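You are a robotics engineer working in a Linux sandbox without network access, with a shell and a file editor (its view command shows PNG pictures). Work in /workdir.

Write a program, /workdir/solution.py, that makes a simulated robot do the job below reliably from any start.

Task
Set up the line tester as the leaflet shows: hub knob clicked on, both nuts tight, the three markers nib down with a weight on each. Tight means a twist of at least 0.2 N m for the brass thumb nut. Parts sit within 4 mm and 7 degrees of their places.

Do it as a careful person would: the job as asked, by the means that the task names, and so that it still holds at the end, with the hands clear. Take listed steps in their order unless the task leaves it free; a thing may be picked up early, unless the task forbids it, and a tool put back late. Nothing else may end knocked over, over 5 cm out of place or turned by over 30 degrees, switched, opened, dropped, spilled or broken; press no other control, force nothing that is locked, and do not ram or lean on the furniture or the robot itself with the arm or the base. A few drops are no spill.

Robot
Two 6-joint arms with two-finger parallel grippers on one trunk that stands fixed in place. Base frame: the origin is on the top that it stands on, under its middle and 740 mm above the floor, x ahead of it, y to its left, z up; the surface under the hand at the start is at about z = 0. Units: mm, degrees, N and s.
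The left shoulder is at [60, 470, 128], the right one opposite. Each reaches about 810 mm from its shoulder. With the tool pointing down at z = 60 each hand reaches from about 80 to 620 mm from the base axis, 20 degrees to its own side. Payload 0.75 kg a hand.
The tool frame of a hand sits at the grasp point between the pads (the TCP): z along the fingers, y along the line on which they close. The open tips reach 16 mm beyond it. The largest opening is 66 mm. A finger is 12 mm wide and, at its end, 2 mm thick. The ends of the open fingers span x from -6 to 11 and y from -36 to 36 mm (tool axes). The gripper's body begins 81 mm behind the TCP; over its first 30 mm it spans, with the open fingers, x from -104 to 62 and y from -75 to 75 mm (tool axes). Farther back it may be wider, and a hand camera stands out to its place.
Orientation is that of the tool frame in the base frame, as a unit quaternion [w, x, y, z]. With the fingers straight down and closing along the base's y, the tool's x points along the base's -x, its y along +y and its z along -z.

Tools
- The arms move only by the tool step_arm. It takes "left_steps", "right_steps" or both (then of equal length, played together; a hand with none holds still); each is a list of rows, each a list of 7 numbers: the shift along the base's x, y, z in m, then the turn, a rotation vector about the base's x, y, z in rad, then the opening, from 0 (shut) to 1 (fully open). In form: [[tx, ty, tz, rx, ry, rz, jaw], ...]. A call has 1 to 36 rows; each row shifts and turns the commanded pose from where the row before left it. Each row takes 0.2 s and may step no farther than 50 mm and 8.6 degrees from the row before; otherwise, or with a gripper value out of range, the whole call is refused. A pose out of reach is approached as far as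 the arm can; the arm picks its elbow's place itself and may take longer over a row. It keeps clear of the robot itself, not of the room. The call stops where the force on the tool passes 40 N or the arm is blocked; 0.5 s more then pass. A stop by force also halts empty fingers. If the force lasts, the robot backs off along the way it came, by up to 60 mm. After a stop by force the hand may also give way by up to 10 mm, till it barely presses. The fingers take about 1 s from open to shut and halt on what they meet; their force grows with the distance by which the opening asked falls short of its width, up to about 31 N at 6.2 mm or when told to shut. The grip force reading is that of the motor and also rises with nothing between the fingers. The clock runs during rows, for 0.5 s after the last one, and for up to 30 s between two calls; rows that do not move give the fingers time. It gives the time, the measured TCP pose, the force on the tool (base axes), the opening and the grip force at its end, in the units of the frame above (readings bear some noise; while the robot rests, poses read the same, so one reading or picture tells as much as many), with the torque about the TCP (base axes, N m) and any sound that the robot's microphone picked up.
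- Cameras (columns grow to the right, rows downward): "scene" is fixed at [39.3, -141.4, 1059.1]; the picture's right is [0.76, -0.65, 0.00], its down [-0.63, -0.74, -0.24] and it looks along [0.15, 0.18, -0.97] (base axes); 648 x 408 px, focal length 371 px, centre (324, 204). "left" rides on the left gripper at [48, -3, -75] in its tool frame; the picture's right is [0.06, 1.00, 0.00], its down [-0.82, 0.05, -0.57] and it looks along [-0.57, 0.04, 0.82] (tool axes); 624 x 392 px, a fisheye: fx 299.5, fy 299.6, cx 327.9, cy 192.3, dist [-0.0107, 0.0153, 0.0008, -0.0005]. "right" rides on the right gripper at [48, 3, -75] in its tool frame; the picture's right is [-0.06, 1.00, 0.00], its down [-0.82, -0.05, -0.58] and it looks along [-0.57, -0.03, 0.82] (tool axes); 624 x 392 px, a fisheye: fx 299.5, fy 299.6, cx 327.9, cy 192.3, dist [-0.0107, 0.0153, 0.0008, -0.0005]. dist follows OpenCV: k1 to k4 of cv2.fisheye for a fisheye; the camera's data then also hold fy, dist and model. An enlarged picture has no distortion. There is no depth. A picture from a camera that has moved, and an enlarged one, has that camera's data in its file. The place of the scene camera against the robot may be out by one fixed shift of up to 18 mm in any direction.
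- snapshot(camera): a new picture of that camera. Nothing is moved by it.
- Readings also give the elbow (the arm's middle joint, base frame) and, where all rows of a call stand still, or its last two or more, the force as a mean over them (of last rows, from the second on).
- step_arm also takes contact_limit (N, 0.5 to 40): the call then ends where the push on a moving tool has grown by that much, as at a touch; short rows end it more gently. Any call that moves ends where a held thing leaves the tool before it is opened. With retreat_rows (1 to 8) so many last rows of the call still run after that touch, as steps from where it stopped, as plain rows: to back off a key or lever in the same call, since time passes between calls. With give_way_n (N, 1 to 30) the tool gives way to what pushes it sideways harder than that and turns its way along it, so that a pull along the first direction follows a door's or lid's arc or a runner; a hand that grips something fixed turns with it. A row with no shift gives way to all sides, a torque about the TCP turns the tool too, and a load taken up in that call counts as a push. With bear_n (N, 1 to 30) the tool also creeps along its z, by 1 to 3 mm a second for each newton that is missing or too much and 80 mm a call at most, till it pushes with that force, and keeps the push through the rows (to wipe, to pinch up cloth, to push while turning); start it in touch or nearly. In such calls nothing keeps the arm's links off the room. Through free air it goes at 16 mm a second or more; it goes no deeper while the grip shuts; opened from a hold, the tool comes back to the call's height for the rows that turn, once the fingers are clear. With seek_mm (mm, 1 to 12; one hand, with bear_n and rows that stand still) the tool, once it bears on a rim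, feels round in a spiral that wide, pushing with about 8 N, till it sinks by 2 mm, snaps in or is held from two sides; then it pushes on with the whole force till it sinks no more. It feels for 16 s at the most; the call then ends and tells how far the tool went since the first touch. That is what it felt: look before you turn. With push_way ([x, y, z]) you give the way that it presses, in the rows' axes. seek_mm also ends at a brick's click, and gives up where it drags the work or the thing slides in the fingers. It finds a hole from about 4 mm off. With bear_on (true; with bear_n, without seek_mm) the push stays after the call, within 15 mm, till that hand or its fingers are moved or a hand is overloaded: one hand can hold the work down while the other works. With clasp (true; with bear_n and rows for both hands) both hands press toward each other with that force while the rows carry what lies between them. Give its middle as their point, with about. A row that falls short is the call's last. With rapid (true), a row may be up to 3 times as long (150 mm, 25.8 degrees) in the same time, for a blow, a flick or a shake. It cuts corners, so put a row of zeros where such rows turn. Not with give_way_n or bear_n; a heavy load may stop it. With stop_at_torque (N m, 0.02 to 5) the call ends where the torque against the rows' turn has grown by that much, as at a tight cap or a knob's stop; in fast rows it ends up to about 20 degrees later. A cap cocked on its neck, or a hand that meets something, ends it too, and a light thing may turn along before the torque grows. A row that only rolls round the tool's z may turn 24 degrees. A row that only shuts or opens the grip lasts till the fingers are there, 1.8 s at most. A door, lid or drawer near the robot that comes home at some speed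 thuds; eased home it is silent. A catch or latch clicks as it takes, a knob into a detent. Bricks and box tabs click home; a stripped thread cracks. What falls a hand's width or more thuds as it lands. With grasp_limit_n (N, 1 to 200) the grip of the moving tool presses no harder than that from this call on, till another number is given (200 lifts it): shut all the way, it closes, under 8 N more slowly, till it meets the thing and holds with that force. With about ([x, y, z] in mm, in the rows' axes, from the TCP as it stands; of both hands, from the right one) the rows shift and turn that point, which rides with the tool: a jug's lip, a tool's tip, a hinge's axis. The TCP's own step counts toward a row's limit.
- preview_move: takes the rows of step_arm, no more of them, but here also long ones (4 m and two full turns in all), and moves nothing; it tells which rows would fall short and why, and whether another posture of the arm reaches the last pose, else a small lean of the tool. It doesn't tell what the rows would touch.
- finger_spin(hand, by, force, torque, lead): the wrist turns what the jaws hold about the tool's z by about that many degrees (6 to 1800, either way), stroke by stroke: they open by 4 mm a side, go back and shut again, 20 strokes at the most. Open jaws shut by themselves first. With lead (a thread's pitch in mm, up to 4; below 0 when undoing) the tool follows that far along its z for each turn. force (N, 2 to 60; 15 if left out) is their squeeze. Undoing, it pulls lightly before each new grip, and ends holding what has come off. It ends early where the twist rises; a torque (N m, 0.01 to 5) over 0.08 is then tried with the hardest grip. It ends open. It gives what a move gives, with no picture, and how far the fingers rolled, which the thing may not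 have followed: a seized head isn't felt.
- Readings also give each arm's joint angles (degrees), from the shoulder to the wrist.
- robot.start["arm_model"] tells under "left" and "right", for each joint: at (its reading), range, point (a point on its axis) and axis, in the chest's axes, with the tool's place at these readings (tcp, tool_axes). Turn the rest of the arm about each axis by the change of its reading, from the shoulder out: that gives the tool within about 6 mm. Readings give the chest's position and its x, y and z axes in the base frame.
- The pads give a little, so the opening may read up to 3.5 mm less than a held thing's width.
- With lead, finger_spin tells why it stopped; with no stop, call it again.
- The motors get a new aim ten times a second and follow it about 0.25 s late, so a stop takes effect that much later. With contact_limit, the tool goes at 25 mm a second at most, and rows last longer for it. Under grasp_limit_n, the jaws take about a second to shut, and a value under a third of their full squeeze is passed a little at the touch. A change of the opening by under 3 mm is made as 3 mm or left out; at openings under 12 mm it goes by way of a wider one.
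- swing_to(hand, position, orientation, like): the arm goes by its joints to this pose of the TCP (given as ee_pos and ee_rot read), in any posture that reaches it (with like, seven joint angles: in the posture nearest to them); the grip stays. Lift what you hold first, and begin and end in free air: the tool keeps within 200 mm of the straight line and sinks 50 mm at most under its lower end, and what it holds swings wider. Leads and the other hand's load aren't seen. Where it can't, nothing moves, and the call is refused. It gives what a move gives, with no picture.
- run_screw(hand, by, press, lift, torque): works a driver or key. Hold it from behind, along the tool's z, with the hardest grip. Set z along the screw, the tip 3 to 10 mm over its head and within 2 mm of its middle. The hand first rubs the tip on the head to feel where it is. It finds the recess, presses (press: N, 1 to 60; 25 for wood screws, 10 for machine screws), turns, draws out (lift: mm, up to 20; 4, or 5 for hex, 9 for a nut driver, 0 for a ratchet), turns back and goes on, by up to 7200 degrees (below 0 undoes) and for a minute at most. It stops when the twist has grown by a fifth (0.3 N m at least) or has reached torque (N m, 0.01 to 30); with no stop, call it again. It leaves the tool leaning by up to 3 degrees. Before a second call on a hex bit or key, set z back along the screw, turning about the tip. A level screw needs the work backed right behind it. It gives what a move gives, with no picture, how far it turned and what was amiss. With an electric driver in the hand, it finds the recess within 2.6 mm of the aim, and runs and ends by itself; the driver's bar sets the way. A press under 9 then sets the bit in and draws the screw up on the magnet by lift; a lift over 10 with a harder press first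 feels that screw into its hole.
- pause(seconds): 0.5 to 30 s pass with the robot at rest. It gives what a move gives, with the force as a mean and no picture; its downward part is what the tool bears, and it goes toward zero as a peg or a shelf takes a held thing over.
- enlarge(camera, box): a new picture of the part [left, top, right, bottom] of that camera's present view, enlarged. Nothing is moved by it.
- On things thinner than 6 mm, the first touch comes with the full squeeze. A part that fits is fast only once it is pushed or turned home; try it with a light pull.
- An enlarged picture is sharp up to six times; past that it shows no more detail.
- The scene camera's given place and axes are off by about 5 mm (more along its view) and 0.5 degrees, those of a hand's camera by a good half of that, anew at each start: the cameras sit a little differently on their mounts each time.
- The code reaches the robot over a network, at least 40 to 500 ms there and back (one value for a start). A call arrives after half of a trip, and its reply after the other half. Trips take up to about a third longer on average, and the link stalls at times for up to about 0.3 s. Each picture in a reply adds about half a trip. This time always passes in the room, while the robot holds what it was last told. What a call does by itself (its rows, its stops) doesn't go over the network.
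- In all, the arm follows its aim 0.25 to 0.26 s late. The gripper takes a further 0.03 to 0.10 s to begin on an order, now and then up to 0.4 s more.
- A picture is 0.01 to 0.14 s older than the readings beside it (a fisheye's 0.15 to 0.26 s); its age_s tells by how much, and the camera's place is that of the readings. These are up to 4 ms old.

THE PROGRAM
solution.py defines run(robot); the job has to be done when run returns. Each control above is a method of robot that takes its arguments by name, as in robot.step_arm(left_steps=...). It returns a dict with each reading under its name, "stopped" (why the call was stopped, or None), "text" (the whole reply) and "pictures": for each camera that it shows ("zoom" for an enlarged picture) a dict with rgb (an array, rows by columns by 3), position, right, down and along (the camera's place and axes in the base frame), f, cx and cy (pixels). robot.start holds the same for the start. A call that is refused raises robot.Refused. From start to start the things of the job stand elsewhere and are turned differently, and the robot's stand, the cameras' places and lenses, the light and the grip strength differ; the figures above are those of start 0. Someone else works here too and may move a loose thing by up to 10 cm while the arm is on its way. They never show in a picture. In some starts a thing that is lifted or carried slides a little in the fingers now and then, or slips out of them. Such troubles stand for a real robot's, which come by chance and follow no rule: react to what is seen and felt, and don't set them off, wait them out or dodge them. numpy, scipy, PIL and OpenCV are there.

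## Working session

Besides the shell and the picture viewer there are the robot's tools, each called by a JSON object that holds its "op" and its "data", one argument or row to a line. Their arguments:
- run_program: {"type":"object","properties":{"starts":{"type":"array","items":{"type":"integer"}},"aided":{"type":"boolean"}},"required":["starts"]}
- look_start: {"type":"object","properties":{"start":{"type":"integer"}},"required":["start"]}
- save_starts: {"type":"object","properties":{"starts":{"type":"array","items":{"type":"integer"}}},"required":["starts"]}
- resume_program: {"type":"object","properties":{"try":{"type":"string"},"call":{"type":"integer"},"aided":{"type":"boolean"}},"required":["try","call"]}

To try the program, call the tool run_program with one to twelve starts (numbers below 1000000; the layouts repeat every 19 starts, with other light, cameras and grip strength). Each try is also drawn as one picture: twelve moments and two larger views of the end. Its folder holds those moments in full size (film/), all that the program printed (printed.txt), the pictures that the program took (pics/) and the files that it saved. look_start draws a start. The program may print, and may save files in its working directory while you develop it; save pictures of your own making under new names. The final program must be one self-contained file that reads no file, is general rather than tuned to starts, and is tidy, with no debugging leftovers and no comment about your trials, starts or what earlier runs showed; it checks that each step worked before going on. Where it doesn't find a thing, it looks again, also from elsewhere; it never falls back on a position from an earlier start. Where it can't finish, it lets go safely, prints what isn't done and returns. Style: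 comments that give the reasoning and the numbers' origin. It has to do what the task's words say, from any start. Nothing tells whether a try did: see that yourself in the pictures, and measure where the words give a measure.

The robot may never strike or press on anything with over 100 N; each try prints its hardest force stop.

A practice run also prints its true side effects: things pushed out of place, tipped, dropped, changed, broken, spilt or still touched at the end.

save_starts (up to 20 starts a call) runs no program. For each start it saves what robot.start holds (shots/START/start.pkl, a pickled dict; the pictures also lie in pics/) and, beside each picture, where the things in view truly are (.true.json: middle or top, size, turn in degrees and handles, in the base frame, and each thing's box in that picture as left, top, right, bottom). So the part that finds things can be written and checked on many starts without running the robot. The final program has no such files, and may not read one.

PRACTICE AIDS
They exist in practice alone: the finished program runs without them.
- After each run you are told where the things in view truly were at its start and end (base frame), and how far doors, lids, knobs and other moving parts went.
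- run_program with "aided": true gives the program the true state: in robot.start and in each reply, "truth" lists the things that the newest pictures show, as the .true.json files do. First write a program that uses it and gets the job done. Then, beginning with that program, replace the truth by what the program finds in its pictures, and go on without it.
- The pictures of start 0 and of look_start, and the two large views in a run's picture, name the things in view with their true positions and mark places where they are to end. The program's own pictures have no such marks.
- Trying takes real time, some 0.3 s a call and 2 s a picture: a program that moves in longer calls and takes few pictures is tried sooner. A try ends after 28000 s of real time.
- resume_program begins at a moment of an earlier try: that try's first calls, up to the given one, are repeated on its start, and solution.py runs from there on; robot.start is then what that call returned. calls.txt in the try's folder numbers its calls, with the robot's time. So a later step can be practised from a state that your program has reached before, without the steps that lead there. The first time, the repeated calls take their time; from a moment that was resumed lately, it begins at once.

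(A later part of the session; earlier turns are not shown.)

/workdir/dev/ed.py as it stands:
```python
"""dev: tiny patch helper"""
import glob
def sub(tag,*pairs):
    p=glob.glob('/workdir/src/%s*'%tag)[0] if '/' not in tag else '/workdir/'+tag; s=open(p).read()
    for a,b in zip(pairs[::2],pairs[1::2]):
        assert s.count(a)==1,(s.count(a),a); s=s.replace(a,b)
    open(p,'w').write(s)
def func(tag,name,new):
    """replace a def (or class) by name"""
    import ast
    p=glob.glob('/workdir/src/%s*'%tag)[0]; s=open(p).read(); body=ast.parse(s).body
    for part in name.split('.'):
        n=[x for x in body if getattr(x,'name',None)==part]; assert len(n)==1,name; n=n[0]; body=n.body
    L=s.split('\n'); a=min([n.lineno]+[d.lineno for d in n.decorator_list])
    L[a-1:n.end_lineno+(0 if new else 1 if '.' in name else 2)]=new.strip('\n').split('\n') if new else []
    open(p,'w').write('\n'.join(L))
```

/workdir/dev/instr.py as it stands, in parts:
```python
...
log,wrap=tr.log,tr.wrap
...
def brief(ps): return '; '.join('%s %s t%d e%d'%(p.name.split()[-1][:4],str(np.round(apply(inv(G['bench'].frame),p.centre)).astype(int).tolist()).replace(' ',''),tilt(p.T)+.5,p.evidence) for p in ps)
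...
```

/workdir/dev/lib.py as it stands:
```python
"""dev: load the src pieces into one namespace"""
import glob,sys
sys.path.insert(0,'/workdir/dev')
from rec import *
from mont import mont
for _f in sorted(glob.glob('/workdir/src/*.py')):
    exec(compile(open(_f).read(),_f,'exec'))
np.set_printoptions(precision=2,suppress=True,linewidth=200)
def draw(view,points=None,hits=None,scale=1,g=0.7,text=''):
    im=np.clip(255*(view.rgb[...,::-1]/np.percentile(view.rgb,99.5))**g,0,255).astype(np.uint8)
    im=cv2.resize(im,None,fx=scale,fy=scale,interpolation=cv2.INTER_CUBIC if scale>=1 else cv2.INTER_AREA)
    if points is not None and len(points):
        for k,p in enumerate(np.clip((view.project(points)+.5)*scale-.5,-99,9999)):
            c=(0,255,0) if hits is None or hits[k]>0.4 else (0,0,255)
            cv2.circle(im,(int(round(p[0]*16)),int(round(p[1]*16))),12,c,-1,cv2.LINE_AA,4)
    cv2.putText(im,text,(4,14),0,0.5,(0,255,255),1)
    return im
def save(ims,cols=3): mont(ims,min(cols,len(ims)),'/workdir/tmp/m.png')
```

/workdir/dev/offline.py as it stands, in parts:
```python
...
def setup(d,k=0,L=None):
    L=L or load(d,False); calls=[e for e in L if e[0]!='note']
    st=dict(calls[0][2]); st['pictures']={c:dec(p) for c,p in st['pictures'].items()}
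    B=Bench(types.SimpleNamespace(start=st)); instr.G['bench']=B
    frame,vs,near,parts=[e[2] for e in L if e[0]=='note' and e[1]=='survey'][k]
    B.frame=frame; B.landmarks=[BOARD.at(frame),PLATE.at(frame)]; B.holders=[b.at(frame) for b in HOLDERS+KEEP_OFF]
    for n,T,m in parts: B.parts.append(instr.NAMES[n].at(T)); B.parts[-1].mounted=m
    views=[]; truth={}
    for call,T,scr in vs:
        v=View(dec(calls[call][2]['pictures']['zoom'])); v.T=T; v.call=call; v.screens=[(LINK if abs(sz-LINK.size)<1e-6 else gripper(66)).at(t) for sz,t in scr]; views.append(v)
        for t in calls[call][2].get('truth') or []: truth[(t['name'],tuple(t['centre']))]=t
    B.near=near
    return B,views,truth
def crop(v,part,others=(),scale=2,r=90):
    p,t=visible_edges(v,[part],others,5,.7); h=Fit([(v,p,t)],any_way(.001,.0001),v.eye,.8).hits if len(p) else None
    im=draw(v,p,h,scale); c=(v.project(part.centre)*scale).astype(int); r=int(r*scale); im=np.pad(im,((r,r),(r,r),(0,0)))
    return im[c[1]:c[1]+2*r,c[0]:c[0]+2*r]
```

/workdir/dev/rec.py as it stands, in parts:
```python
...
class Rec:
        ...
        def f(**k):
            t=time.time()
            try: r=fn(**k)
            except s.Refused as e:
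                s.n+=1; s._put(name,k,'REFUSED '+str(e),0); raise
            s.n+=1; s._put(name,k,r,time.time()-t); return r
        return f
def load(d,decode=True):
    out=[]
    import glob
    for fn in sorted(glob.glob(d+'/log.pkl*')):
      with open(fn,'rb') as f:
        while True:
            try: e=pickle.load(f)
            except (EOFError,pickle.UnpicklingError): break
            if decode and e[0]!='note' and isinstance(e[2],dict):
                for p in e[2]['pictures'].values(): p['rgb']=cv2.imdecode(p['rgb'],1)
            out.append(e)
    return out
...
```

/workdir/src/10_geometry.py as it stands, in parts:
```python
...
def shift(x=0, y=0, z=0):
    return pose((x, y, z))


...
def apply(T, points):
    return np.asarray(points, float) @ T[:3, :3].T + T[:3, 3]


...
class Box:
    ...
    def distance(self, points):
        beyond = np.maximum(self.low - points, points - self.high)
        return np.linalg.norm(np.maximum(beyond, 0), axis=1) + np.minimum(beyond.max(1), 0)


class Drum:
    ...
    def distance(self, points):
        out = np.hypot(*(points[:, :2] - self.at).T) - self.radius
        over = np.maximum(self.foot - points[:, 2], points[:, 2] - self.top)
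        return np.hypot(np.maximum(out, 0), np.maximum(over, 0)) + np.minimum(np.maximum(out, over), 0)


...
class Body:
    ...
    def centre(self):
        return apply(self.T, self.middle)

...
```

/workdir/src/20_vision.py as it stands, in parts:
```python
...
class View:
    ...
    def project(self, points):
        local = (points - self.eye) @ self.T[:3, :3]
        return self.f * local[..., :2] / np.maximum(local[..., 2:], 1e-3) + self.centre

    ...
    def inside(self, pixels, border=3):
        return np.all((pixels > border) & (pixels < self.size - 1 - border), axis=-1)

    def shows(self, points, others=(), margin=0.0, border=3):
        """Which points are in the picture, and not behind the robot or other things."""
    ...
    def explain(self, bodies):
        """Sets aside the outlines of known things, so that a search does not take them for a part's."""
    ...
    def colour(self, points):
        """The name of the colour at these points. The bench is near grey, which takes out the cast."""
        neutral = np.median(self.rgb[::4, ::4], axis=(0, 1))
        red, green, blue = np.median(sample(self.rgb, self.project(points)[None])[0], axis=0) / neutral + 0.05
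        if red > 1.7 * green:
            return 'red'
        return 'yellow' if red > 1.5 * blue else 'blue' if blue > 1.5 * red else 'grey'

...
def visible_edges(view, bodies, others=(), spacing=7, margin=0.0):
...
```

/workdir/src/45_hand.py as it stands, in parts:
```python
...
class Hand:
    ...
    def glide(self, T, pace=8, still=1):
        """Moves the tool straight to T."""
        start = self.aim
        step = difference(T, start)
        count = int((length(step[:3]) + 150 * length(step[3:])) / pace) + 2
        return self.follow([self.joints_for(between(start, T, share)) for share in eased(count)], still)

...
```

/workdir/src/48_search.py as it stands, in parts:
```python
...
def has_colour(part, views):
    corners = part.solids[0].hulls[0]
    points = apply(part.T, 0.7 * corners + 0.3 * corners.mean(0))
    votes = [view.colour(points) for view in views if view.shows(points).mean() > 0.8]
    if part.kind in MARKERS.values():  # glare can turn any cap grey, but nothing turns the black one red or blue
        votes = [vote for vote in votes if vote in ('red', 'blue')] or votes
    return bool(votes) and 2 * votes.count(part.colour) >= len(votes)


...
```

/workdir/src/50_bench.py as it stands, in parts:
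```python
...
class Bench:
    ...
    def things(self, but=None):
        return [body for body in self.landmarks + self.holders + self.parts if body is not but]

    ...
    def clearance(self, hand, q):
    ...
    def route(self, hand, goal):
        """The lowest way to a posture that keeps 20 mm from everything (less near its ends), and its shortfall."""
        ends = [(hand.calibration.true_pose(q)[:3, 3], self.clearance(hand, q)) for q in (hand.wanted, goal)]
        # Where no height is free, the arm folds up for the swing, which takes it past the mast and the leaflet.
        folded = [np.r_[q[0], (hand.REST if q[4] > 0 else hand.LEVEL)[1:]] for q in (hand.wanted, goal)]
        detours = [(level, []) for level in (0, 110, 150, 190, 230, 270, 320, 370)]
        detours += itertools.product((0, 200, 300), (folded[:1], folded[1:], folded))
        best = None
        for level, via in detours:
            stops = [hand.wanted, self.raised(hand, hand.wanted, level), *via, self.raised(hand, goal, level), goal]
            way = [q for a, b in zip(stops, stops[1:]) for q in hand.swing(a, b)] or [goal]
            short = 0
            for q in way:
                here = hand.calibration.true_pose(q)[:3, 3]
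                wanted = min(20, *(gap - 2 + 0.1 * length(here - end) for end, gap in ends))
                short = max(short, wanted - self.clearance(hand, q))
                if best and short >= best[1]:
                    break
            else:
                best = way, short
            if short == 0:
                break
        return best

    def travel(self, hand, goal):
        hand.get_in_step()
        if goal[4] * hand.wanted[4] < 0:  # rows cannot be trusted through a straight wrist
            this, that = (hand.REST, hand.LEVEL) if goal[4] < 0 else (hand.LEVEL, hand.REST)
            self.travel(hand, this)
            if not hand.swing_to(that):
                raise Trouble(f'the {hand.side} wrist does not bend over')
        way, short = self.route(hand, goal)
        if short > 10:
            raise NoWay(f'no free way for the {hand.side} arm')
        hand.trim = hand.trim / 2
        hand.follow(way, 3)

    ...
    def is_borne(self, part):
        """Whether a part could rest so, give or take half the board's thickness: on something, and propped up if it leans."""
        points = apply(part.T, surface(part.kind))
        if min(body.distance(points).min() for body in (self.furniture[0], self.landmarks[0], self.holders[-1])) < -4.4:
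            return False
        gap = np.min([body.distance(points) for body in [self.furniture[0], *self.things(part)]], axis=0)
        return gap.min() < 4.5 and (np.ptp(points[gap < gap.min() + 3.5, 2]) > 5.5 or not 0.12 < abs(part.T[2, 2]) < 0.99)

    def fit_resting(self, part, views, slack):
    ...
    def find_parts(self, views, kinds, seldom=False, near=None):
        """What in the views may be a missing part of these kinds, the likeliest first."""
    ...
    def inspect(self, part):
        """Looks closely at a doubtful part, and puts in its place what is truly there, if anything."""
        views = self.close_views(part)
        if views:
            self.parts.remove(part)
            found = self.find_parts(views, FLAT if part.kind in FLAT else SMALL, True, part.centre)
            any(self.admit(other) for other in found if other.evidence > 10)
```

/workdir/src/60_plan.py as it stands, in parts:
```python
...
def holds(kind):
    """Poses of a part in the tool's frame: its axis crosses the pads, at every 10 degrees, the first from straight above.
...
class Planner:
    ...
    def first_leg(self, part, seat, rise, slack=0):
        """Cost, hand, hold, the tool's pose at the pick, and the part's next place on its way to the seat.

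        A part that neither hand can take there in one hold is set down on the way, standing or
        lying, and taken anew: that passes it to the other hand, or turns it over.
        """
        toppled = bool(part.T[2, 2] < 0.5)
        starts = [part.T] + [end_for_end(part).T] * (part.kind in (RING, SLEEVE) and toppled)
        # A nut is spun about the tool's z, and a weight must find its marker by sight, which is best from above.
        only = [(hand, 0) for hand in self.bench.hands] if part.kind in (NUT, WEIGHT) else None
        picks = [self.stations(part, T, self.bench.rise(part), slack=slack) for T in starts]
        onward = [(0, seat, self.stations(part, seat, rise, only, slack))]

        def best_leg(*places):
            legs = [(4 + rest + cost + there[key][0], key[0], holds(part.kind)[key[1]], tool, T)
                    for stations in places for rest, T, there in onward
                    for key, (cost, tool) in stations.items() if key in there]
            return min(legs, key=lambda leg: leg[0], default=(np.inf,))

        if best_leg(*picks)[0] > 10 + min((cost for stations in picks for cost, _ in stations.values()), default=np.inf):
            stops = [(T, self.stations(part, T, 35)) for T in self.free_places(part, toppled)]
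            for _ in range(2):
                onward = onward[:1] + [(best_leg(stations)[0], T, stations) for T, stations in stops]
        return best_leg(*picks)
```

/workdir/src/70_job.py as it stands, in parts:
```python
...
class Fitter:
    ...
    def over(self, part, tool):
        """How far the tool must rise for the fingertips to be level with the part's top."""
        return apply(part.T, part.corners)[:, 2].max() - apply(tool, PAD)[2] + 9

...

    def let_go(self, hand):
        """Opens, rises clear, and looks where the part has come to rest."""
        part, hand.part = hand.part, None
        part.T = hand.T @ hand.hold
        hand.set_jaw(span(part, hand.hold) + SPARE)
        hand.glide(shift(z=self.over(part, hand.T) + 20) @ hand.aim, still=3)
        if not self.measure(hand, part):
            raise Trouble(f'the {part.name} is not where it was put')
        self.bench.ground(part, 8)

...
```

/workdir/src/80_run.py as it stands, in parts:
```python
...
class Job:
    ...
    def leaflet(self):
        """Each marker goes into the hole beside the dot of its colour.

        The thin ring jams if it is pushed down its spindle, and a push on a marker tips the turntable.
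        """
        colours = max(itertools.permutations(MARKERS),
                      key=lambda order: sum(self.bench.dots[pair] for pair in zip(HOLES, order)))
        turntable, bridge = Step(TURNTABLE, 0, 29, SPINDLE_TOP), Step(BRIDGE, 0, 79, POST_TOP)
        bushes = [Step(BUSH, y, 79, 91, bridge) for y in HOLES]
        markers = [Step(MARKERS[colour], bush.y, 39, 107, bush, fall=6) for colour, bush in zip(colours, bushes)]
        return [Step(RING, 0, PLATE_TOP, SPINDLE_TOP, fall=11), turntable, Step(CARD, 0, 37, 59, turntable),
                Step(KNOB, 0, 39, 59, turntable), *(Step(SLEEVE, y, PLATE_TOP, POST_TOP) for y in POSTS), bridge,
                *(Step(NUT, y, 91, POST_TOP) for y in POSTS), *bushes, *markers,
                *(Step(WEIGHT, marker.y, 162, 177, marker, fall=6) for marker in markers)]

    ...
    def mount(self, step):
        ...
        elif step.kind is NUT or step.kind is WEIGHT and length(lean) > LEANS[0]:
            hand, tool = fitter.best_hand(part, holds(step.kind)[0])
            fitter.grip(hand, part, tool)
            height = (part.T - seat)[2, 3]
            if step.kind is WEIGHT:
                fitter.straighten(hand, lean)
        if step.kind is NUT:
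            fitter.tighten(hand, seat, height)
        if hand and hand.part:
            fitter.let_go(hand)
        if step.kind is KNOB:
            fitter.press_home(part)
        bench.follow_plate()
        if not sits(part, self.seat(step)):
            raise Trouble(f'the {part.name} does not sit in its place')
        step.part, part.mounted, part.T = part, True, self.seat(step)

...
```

```bash
cd /workdir && grep -E "STEP|TROUBLE| leg|route" runs/018_start16/trace.txt | awk '{$2="";print}' | cut -c1-130 | head -48; grep PARTS runs/018_start16/trace.txt | while read l; do echo "$l" | tr ';' '\n' | grep -E "nut" | tr '\n' ' '; echo; done
```

```text
123  STEP 1 bearing ring
123  leg bearing ring cost 8.7 right alpha 20 tool tilt 20 seat
147  STEP 2 turntable
147  leg turntable cost 5.7 left alpha 0 tool tilt 0 seat
173  STEP 3 card
206  STEP 4 hub knob
206  leg hub knob cost 6.6 right alpha 20 tool tilt 20 seat
251  STEP 5 sleeve
251  leg sleeve cost 5.6 right alpha 10 tool tilt 10 seat
275  STEP 6 sleeve
275  leg sleeve cost 9.9 right alpha 50 tool tilt 40 seat
275  route right 73 short 10.9
275  TROUBLE no free way for the right arm
400  STEP 6 sleeve
400  leg sleeve cost 9.9 right alpha 50 tool tilt 41 seat
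402  route right 42 short 3.9
413  route right 66 short 10.9
413  TROUBLE no free way for the right arm
414  route right 11 short 6.3
557  STEP 6 sleeve
557  leg sleeve cost 9.8 right alpha 50 tool tilt 40 seat
587  STEP 7 bridge
587  leg bridge cost 5.6 left alpha 0 tool tilt 0 seat
617  STEP 8 nut
617  leg nut cost 13.7 left alpha 20 tool tilt 20 via [-156.0 0.0 9.0] t0
633  leg nut cost 7.4 right alpha 0 tool tilt 0 seat
732  STEP 9 nut
732  TROUBLE no nut is to be seen
855  STEP 9 nut
855  leg nut cost inf
855  leg nut cost inf
855  leg nut cost inf
855  TROUBLE no way to take the nut
966  STEP 9 nut
966  leg nut cost inf
966  leg nut cost inf
966  leg nut cost inf
966  TROUBLE no way to take the nut
1076  STEP 9 nut
1076  leg nut cost inf
1076  leg nut cost inf
1076  leg nut cost inf
1076  TROUBLE no way to take the nut
1187  STEP 9 nut
1187  leg nut cost inf
1187  leg nut cost inf
1187  leg nut cost inf
1187  TROUBLE no way to take the nut
 nut [-112,173,17] t0 e54  weig [-14,392,12] t91 e57 | missing ['nut'] 
 nut [-112,173,17] t0 e64  mark [-91,275,82] t1 e53 | missing ['nut'] 
 nut [-112,173,17] t1 e69  mark [-91,275,82] t1 e53 | missing ['nut'] 
 nut [-93,309,21] t90 e0 | missing [] 
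 nut [-93,309,21] t90 e0 
 nut [-93,309,21] t90 e0 
 nut [-93,309,21] t90 e0 
 nut [-93,309,21] t90 e0 
 nut [-93,309,21] t90 e0 
```

```bash
cd /workdir && cat > tmp/e.py <<'EOF'
from ed import *
sub('dev/rec.py',"def load(d,decode=True):","def load(d,decode=True,files=99):","sorted(glob.glob(d+'/log.pkl*')):","sorted(glob.glob(d+'/log.pkl*'))[:files]:")
sub('dev/offline.py',"L=L or load(d,False)","L=L or load(d,False,99 if k else 2)")
EOF
dev/py tmp/e.py; cat > tmp/a.py <<'EOF'
from offline import *
from instr import f
import glob,lib
B,views,truth=setup('runs/018_start9')
ls=lib.likely_parts
def spy(*a):
    for g,s in ls(*a): print('   ',f(apply(inv(B.frame),g.centre)[:2]),len(s),end=''); yield g,s
lib.likely_parts=spy; B.find_parts(views,[BRIDGE]); print()
p=BRIDGE.at(B.frame@shift(-150,0,19)); c=p.centre[None]
ims=[]
for v in views:
    if v.inside(v.project(c),12)[0]:
        print(v.call,v.shows(c,B.things()+B.furniture[1:],border=12),has_colour(p,[v])); ims.append(draw(v,visible_edges(v,[p])[0],scale=.5))
B,views,truth=setup('runs/018_start16')
save([draw(v,scale=.75,g=.5) for v in views[-4:]],2)
EOF
dev/py tmp/a.py
```

```text
13 [ True] False
19 [ True] False
29 [False] False
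54 [ True] False
58 [False] False
83 [ True] False
90 [False] False
91 [False] False
92 [False] False
```

View /workdir/tmp/m.png

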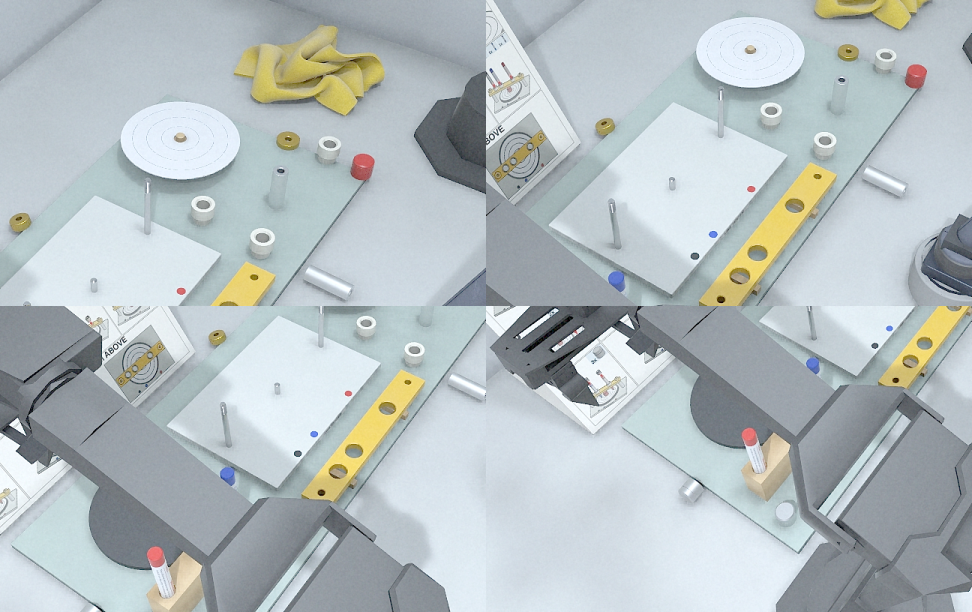

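```bash
cd /workdir && cat > tmp/e.py <<'EOF'
from ed import *
sub('48',"""[view.colour(points) for view in views if view.shows(points).mean() > 0.8]""","""[view.colour(points[shown]) for view in views if (shown := view.shows(points)).mean() > 0.45]""")
sub('60',"""        # A nut is spun about the tool's z, and a weight must find its marker by sight, which is best from above.
        only = [(hand, 0) for hand in self.bench.hands] if part.kind in (NUT, WEIGHT) else None
""","""        only = [(hand, 0) for hand in self.bench.hands] if part.kind is NUT else None  # spun about the tool's z
        if part.kind is WEIGHT:  # it must find its marker by sight alone, so the camera has to look down within 46 degrees
            only = [(hand, k) for hand in self.bench.hands for k, hold in enumerate(holds(WEIGHT))
                    if (inv(hold) @ hand.mount)[2, 2] < -0.69]
""")
sub('70',"def let_go(self, hand):","def let_go(self, hand, fall=0):","""        hand.glide(shift(z=self.over(part, hand.T) + 20) @ hand.aim, still=3)
""","""        hand.glide(shift(z=self.over(part, hand.T) + 20) @ hand.aim, still=3)
        part.T = shift(z=-fall) @ part.T
""")
sub('80',"""        if hand and hand.part:
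            fitter.let_go(hand)""","""        if hand and hand.part:
            fitter.let_go(hand, np.clip((hand.T @ hand.hold - seat)[2, 3], 0, step.fall))""","bush, fall=6","bush, fall=5","marker, fall=6","marker, fall=5")
sub('50',"short = max(short, wanted - self.clearance(hand, q))","short = max(short, (wanted - self.clearance(hand, q)) / (8 + 0.4 * max(wanted, 0)))",
"if short > 10:","if short > 1:",
'''"""The lowest way to a posture that keeps 20 mm from everything (less near its ends), and its shortfall."""''',
'''"""The lowest way to a posture that keeps 20 mm from everything (less near its ends), and its shortfall.

        A shortfall of 1 leaves 4 mm in the open, and uses up the palm's own 7 mm of room near the ends.
        """''',
"""        if views:
            self.parts.remove(part)
            found =""","""        if views or part.evidence < 10:
            self.parts.remove(part)
        if views:
            found =""")
EOF
dev/py tmp/e.py; cat > tmp/a.py <<'EOF'
from offline import *
from instr import f,brief
import glob,lib
B,views,truth=setup('runs/018_start9'); print(brief(B.find_parts(views,[BRIDGE])[:2]))
B,views,truth=setup('runs/018_start16')
ls=lib.likely_parts
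def spy(*a):
    for g,s in ls(*a):
        c=apply(inv(B.frame),g.centre)
        if c[0]>120 and abs(c[1]+50)<60:
            p=g.at(g.T); fit=B.fit_resting(p,s,.4); print('   ',brief([g]),len(s),'->',brief([p]),'%.2f %d'%(fit.share,fit.evidence),B.is_borne(p))
        yield g,s
lib.likely_parts=spy; print(brief(B.find_parts(views,[NUT],True)[:4]))
v=views[-3]; r=v.ray([118/.75,127/.75]); c=v.eye+r*(12-v.eye[2])/r[2]; print(apply(inv(B.frame),c),[b.distance(c[None]) for b in B.holders[3:]])
p=NUT.at(shift(*c)); ims=[crop(v,p,r=45,scale=2) for v in views if v.inside(v.project(c))]; save(ims,6)
EOF
dev/py tmp/a.py
```

```text
brid [-150,0,25] t0 e221; brid [-150,0,25] t0 e32
    nut [153,-48,8] t0 e0 3 -> nut [152,-50,8] t0 e0 0.50 4 True
    nut [150,-48,10] t26 e0 3 -> nut [150,-49,10] t20 e0 0.85 39 True
    nut [153,-51,8] t180 e0 4 -> nut [153,-52,8] t180 e0 0.34 -20 True
    nut [153,-48,11] t38 e0 3 -> nut [152,-50,9] t40 e0 0.55 9 True
    nut [138,-42,20] t38 e0 1 -> nut [140,-41,20] t26 e0 0.56 3 False
nut [-112,173,17] t0 e54; nut [-112,173,17] t0 e54; nut [-112,173,17] t0 e54; nut [150,-49,10] t20 e22
[150.93 -46.76  12.  ] [array([398.71]), array([26.76])]
```

View /workdir/tmp/m.png

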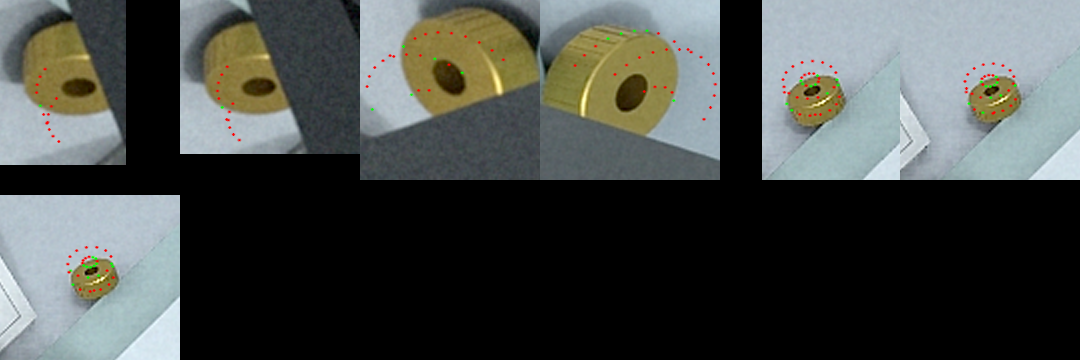

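```bash
cd /workdir && grep -A6 "inspect nut" runs/018_start16/trace.txt | cut -c1-150 | grep -v PARTS | head -30; sed -n 1,140p runs/018_start16/trace.txt | grep -E "inspect|found" | head -12 | cut -c1-150
```

```text
 113  365   inspect nut [150,-49,10] t20 e22
 116  376     reg None [0.0 -0.0 -0.0] [0.0 0.0 0.0]
 119  385     reg 0.90/100 [0.3 0.9 -0.2] [0.1 -0.2 0.0]
 122  391     reg 0.98/90 [-0.1 1.2 0.6] [-0.0 -0.4 0.2]
 123  403    found 7 
 123  414    found 8 
--
 358 1240   inspect nut [150,-49,11] t19 e38
 360 1268     reg None [0.0 0.0 0.0] [0.0 0.0 0.0]
 363 1277     reg 0.92/102 [-0.3 0.1 0.1] [0.1 -0.1 0.0]
 366 1284     reg 0.98/91 [-0.5 1.2 0.6] [0.1 -0.2 0.1]
 367 1286    found 2 nut [151,-50,10] t34 e-5; nut [151,-50,10] t36 e-6
 367 1286   inspect slee [-221,-173,10] t90 e34
 371 1301     reg None [0.0 0.0 -0.0] [0.0 0.0 0.0]
--
 527 1828   inspect nut [151,-50,10] t19 e24
 530 1839     reg None [-0.0 -0.0 0.0] [0.0 0.0 0.0]
 533 1847     reg 0.92/101 [-0.5 0.4 -0.1] [-0.0 -0.2 -0.0]
 536 1854     reg 0.98/89 [-0.1 1.3 0.9] [0.1 -0.3 0.1]
 537 1856    found 1 nut [150,-50,10] t35 e-6
 537 1866    found 9 
 537 1866   inspect mark [-91,215,83] t1 e0
--
 826 2968   inspect nut [150,-48,10] t19 e39
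 828 2984     reg 0.92/93 [-1.5 -0.7 -1.7] [-0.3 0.0 0.0]
 831 2990     reg 0.92/99 [-0.1 1.2 0.5] [-0.1 -0.2 -0.1]
 834 2994     reg 0.97/89 [-0.4 1.6 1.6] [0.0 -0.3 0.1]
 835 2997    found 1 nut [149,-50,11] t34 e-6
 835 2997   inspect weig [-15,395,12] t90 e33
 837 3004     reg None [-0.0 0.0 -0.0] [0.0 0.0 0.0]
  91  215    found 4 
  91  265    found 61 
  91  265   inspect slee [-222,-173,10] t89 e32
 102  329    found 5 slee [-222,-174,10] t90 e53; slee [-222,-174,10] t90 e52; slee [-208,-176,10] t91 e8; slee [-208,-176,10] t89 e6
 102  329   inspect weig [-14,396,12] t91 e30
 113  365    found 3 weig [-14,392,12] t91 e57; weig [-14,394,12] t90 e-4; weig [-13,392,13] t26 e-6
 113  365   inspect nut [150,-49,10] t20 e22
 123  403    found 7 
 123  414    found 8 
```

```bash
cd /workdir && cat > tmp/a.py <<'EOF'
from offline import *
from instr import f,brief
import glob,lib
L=load('runs/018_start16',False,4)
notes=[e[2] for e in L if e[0]=='note' and e[1]=='survey']
k=[i for i,n in enumerate(notes) if n[2] is not None and n[2][0]>480][0]
B0,views0,_=setup('',0,L); p=[p for p in B0.find_parts(views0,[NUT]) if p.centre[0]>480][0]
B,views,truth=setup('',k,L)
ims=[crop(v,p,r=90,scale=1.5) for v in views]
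for v in views: v.explain(B.things())
fit=B.fit_resting(p,views,1.2); print(brief([p]),fit.share,fit.evidence,fit.amount[-6:])
ims+=[crop(v,p,r=90,scale=1.5) for v in views]; save(ims,3)
EOF
dev/py tmp/a.py
```

```text
nut [151,-50,9] t18 e22 0.8095448134020743 133.75067058557113 [-2.37  0.12  1.32 -0.01  0.54 -0.52]
```

View /workdir/tmp/m.png

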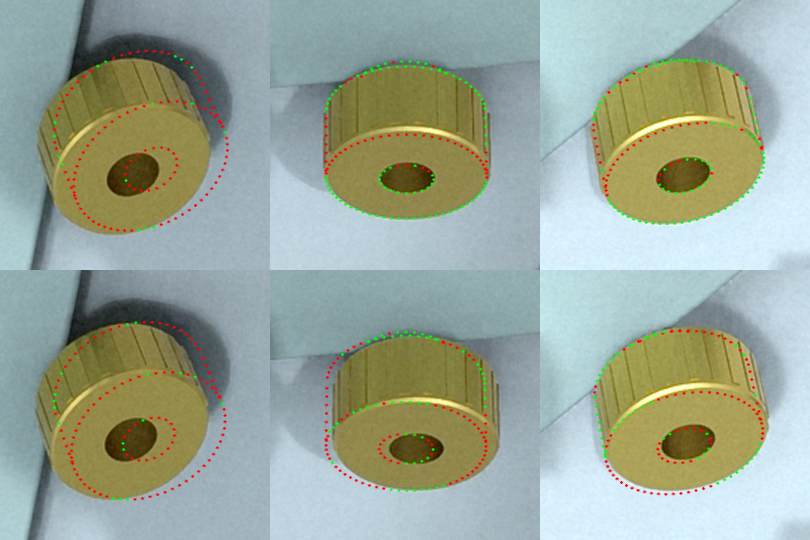

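```bash
cd /workdir; ls; ls src dev runs; wc -l src/*.py
```

```text
dev
pics
runs
shots
solution.py
src
start0
tmp
dev:
__pycache__
ba.py
calls.py
cks.py
cover.py
crop.py
dbg.py
devsol.py
dims.py
ed.py
fits.py
instr.py
kin0.py
lib.py
mont.py
mytrace.py
offline.py
plan0.py
py
rec.py
regs.py
show.py
t.sh
tcrops.py
tfit.py
truths.py

runs:
002_start5
003_start5
004_start5
005_start5
006_start5
007_start5
007_start6
008_start5
009_start5
010_start0
010_start1
010_start10
010_start11
010_start12
010_start13
010_start2
010_start3
010_start4
010_start7
010_start8
010_start9
011_start11
011_start2
012_start11
013_start11
014_start0
014_start1
014_start13
014_start2
014_start3
014_start4
015_start0
015_start13
015_start2
015_start3
015_start6
015_start9
016_start10
016_start15
016_start5
016_start8
017_start15
017_start3
017_start8
017_start9
018_start12
018_start16
018_start3
018_start9

src:
10_geometry.py
20_vision.py
30_kit.py
40_arm.py
45_hand.py
48_search.py
50_bench.py
60_plan.py
70_job.py
80_run.py
   268 src/10_geometry.py
   217 src/20_vision.py
    81 src/30_kit.py
   144 src/40_arm.py
   257 src/45_hand.py
   140 src/48_search.py
   435 src/50_bench.py
   160 src/60_plan.py
   381 src/70_job.py
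   194 src/80_run.py
  2277 total
```

```bash
cd /workdir; cat src/10_geometry.py
```

```text
import collections
import contextlib
import copy
import functools
import itertools
import re

import cv2
import numpy as np
from scipy import ndimage
from scipy.spatial import ConvexHull
from scipy.spatial.transform import Rotation

# ---------------------------------------------------------------------------
# Poses and shapes. Lengths are in mm, angles in radians; a pose is a 4 x 4 matrix.
# ---------------------------------------------------------------------------

DEG = np.pi / 180
X, Y, Z = np.eye(3)
# An edge is given as points and tangents. A tangent's length is its boldness: how much it counts.
FAINT = 0.35  # for edges that show less than half of the time, such as the crease of a bevel


def unit(v):
    return v / (np.linalg.norm(v, axis=-1, keepdims=True) + 1e-12)


def length(v):
    return float(np.linalg.norm(v))


def rot(vector):
    return cv2.Rodrigues(np.asarray(vector, float))[0]


def ry(a):
    c, s = np.cos(a), np.sin(a)
    return np.array([[c, 0, s], [0, 1, 0], [-s, 0, c]])


def rz(a):
    c, s = np.cos(a), np.sin(a)
    return np.array([[c, -s, 0], [s, c, 0], [0, 0, 1]])


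def rotvec(matrix):
    return Rotation.from_matrix(matrix).as_rotvec()


def pose(position=(0, 0, 0), axes=None):
    T = np.eye(4)
    T[:3, 3] = position
    if axes is not None:
        T[:3, :3] = axes
    return T


def shift(x=0, y=0, z=0):
    return pose((x, y, z))


def turn(vector):
    return pose(axes=rot(vector))


def inv(T):
    return pose(-T[:3, :3].T @ T[:3, 3], T[:3, :3].T)


def apply(T, points):
    return np.asarray(points, float) @ T[:3, :3].T + T[:3, 3]


def twist(motion, about):
    """The rigid motion that turns by motion[3:] about a point and shifts by motion[:3]."""
    R = rot(motion[3:])
    return pose(about + motion[:3] - R @ about, R)


def difference(A, B):
    """Shift and rotation vector that lead from pose B to pose A."""
    return np.r_[A[:3, 3] - B[:3, 3], rotvec(A[:3, :3] @ B[:3, :3].T)]


def between(A, B, share):
    return twist(difference(B, A) * share, A[:3, 3]) @ A


def angle(a, b):
    return float(np.arccos(np.clip(unit(a) @ unit(b), -1, 1)))


def align(a, b):
    """The least rotation that takes direction a to direction b."""
    axis = np.cross(a, b)
    if length(axis) < 1e-9:
        axis = np.cross(a, X if abs(a[0]) < 0.9 else Y)
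    return rot(unit(axis) * angle(a, b))


def circle(radius, z, count, at=(0, 0)):
    """Points and tangents of a level circle."""
    a = (np.arange(count) + 0.5) * 2 * np.pi / count
    c, s = np.cos(a), np.sin(a)
    return np.c_[at[0] + radius * c, at[1] + radius * s, np.full(count, z)], np.c_[-s, c, 0 * a]


def line(a, b, step):
    """Points and tangents of a straight edge, without its very ends."""
    count = int(np.clip(length(b - a) / step, 1, 70))
    share = (np.arange(count)[:, None] + 0.7) / (count + 0.4)
    return a + share * (b - a), np.tile(unit(b - a), (count, 1))


def ring_count(radius, step):
    return int(np.clip(2 * np.pi * radius / step, 12, 120))


class Box:
    def __init__(self, low, high, seen=True):
        self.low, self.high, self.seen = np.array(low, float), np.array(high, float), seen
        self.hulls = [np.array(list(itertools.product(*zip(low, high))), float)]

    def edges(self, eye, step):
        """The rim of the top face; the foot lies in its own shadow and is left out."""
        if not self.seen:
            return []
        (x0, y0, _), (x1, y1, z) = self.low, self.high
        corners = np.array([[x0, y0, z], [x1, y0, z], [x1, y1, z], [x0, y1, z]])
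        return [line(corners[k - 1], corners[k], step) for k in range(4)]

    def distance(self, points):
        beyond = np.maximum(self.low - points, points - self.high)
        return np.linalg.norm(np.maximum(beyond, 0), axis=1) + np.minimum(beyond.max(1), 0)


class Drum:
    """An upright cylinder whose rims may be bevelled. A polished side mirrors the bench, and hardly shows."""

    def __init__(self, radius, foot, top, bevel=(0, 0), at=(0, 0), seen=True, foot_seen=True, side=1.0):
        self.radius, self.foot, self.top, self.bevel = radius, foot, top, bevel
        self.at, self.seen, self.foot_seen, self.side = np.array(at, float), seen, foot_seen, side
        self.hulls = [np.vstack([circle(radius - 0.1, z, 14 if radius < 60 else 28, at)[0]
                                 for z in (foot + bevel[0], top - bevel[1])])]

    def edges(self, eye, step):
        """Rims that border a face turned to the eye, and the two lines of the outline."""
        if not self.seen:
            return []
        r, found = self.radius, []
        ends = [(self.top, 1, self.bevel[1])] + [(self.foot, -1, self.bevel[0])] * self.foot_seen
        for z, up, bevel in ends:
            rims = [(r, z, (0, up), (1, 0))] if not bevel else [
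                (r - bevel, z, (0, up), (1, up)), (r, z - up * bevel, (1, up), (1, 0))]
            for radius, height, *normals in rims:
                points, tangents = circle(radius, height, ring_count(radius, step), self.at)
                sight = eye - points
                outward = sight[:, 0] * tangents[:, 1] - sight[:, 1] * tangents[:, 0]
                inner, outer = (a * outward + b * sight[:, 2] > 0 for a, b in normals)
                boldness = np.where(inner, 1, self.side) if height == z else np.where(inner & outer, FAINT, self.side)
                found.append((points[inner | outer], (tangents * boldness[:, None])[inner | outer]))
        toward = eye[:2] - self.at
        if length(toward) > 1.1 * r:
            for side in (-1, 1):
                a = np.arctan2(toward[1], toward[0]) + side * np.arccos(r / length(toward))
                xy = self.at + r * np.array([np.cos(a), np.sin(a)])
                points, tangents = line(np.r_[xy, self.foot + self.bevel[0]], np.r_[xy, self.top - self.bevel[1]],
                                        step * length(eye - np.r_[xy, self.top]) / length(toward))
                found.append((points, tangents * self.side))
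        return found

    def distance(self, points):
        out = np.hypot(*(points[:, :2] - self.at).T) - self.radius
        over = np.maximum(self.foot - points[:, 2], points[:, 2] - self.top)
        return np.hypot(np.maximum(out, 0), np.maximum(over, 0)) + np.minimum(np.maximum(out, over), 0)


class Hull:
    """A convex solid that is only ever in the way: its edges are not looked for."""

    def __init__(self, corners):
        self.hulls = [np.array(corners, float)]
        self.faces = ConvexHull(self.hulls[0]).equations

    def edges(self, eye, step):
        return []

    def distance(self, points):
        return (points @ self.faces[:, :3].T + self.faces[:, 3]).max(1)


class Mark:
    """A circle on a face that looks up (1) or down (-1): a hole's mouth, or a printed dot."""

    hulls = []

    def __init__(self, radius, z, up=1, bevel=0, at=(0, 0)):
        self.radius, self.z, self.up, self.bevel, self.at = radius, z, up, bevel, np.array(at, float)

    def edges(self, eye, step):
        steep = unit(eye - np.r_[self.at, self.z])[2] * self.up
        count = ring_count(self.radius, step)
        found = [circle(self.radius + self.bevel, self.z, count, self.at)] if steep > 0.15 else []
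        # The inner rim of a 45 degree bevel shows all round only from more than 45 degrees.
        if self.bevel and steep > 0.72:
            found.append(circle(self.radius, self.z - self.up * self.bevel, count, self.at))
        return found


class Body:
    """A rigid thing: its shapes in its own frame, and where it is believed to be."""

    def __init__(self, shapes, T=None):
        self.shapes, self.T = shapes, np.eye(4) if T is None else T
        self.solids = [shape for shape in shapes if shape.hulls]
        self.planes = [np.unique(ConvexHull(shape.hulls[0]).equations.round(5), axis=0) for shape in self.solids]
        self.corners = np.vstack([shape.hulls[0] for shape in self.solids])
        self.middle = (self.corners.min(0) + self.corners.max(0)) / 2
        self.size = np.linalg.norm(self.corners - self.middle, axis=1).max()

    @property
    def centre(self):
        return apply(self.T, self.middle)

    def at(self, T):
        """The same thing in another place."""
        twin = copy.copy(self)
        twin.T = T
        return twin

    def edges(self, eye, apart):
        """Points on the edges that face the eye, a given angle apart, and their tangents."""
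        eye = apply(inv(self.T), eye)
        step = max(length(eye - self.middle), 60) * apart
        points, tangents = [np.zeros((0, 3))], [np.zeros((0, 3))]
        for shape in self.shapes:
            found = shape.edges(eye, step)
            if found:
                p, t = map(np.vstack, zip(*found))
                free = np.ones(len(p), bool)
                for solid, planes in zip(self.solids, self.planes):
                    if solid is not shape:
                        free &= ~blocked(planes, p, eye, 0.3 if shape.hulls else 3)
                points.append(p[free])
                tangents.append(t[free])
        return apply(self.T, np.vstack(points)), np.vstack(tangents) @ self.T[:3, :3].T

    def hides(self, points, eye, margin=0):
        back = inv(self.T)
        points, eye = apply(back, points), apply(back, eye)
        return np.any([blocked(planes - [0, 0, 0, margin], points, eye, 2 + 2 * margin)
                       for planes in self.planes], axis=0)

    def distance(self, points):
        local = apply(inv(self.T), points)
        return np.min([shape.distance(local) for shape in self.solids], axis=0)


def blocked(planes, points, eye, skip):
    """Whether a convex solid stands between each point and the eye, the first mm left aside."""
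    sight = eye - points
    reach = np.linalg.norm(sight, axis=1)
    slope = (sight / reach[:, None]) @ planes[:, :3].T
    slope[np.abs(slope) < 1e-9] = 1e-9
    cut = -(points @ planes[:, :3].T + planes[:, 3]) / slope
    enters = np.where(slope < 0, cut, skip).max(1, initial=skip)
    leaves = np.minimum(np.where(slope > 0, cut, 1e9).min(1, initial=1e9), reach)
    return leaves > enters + 0.2
```

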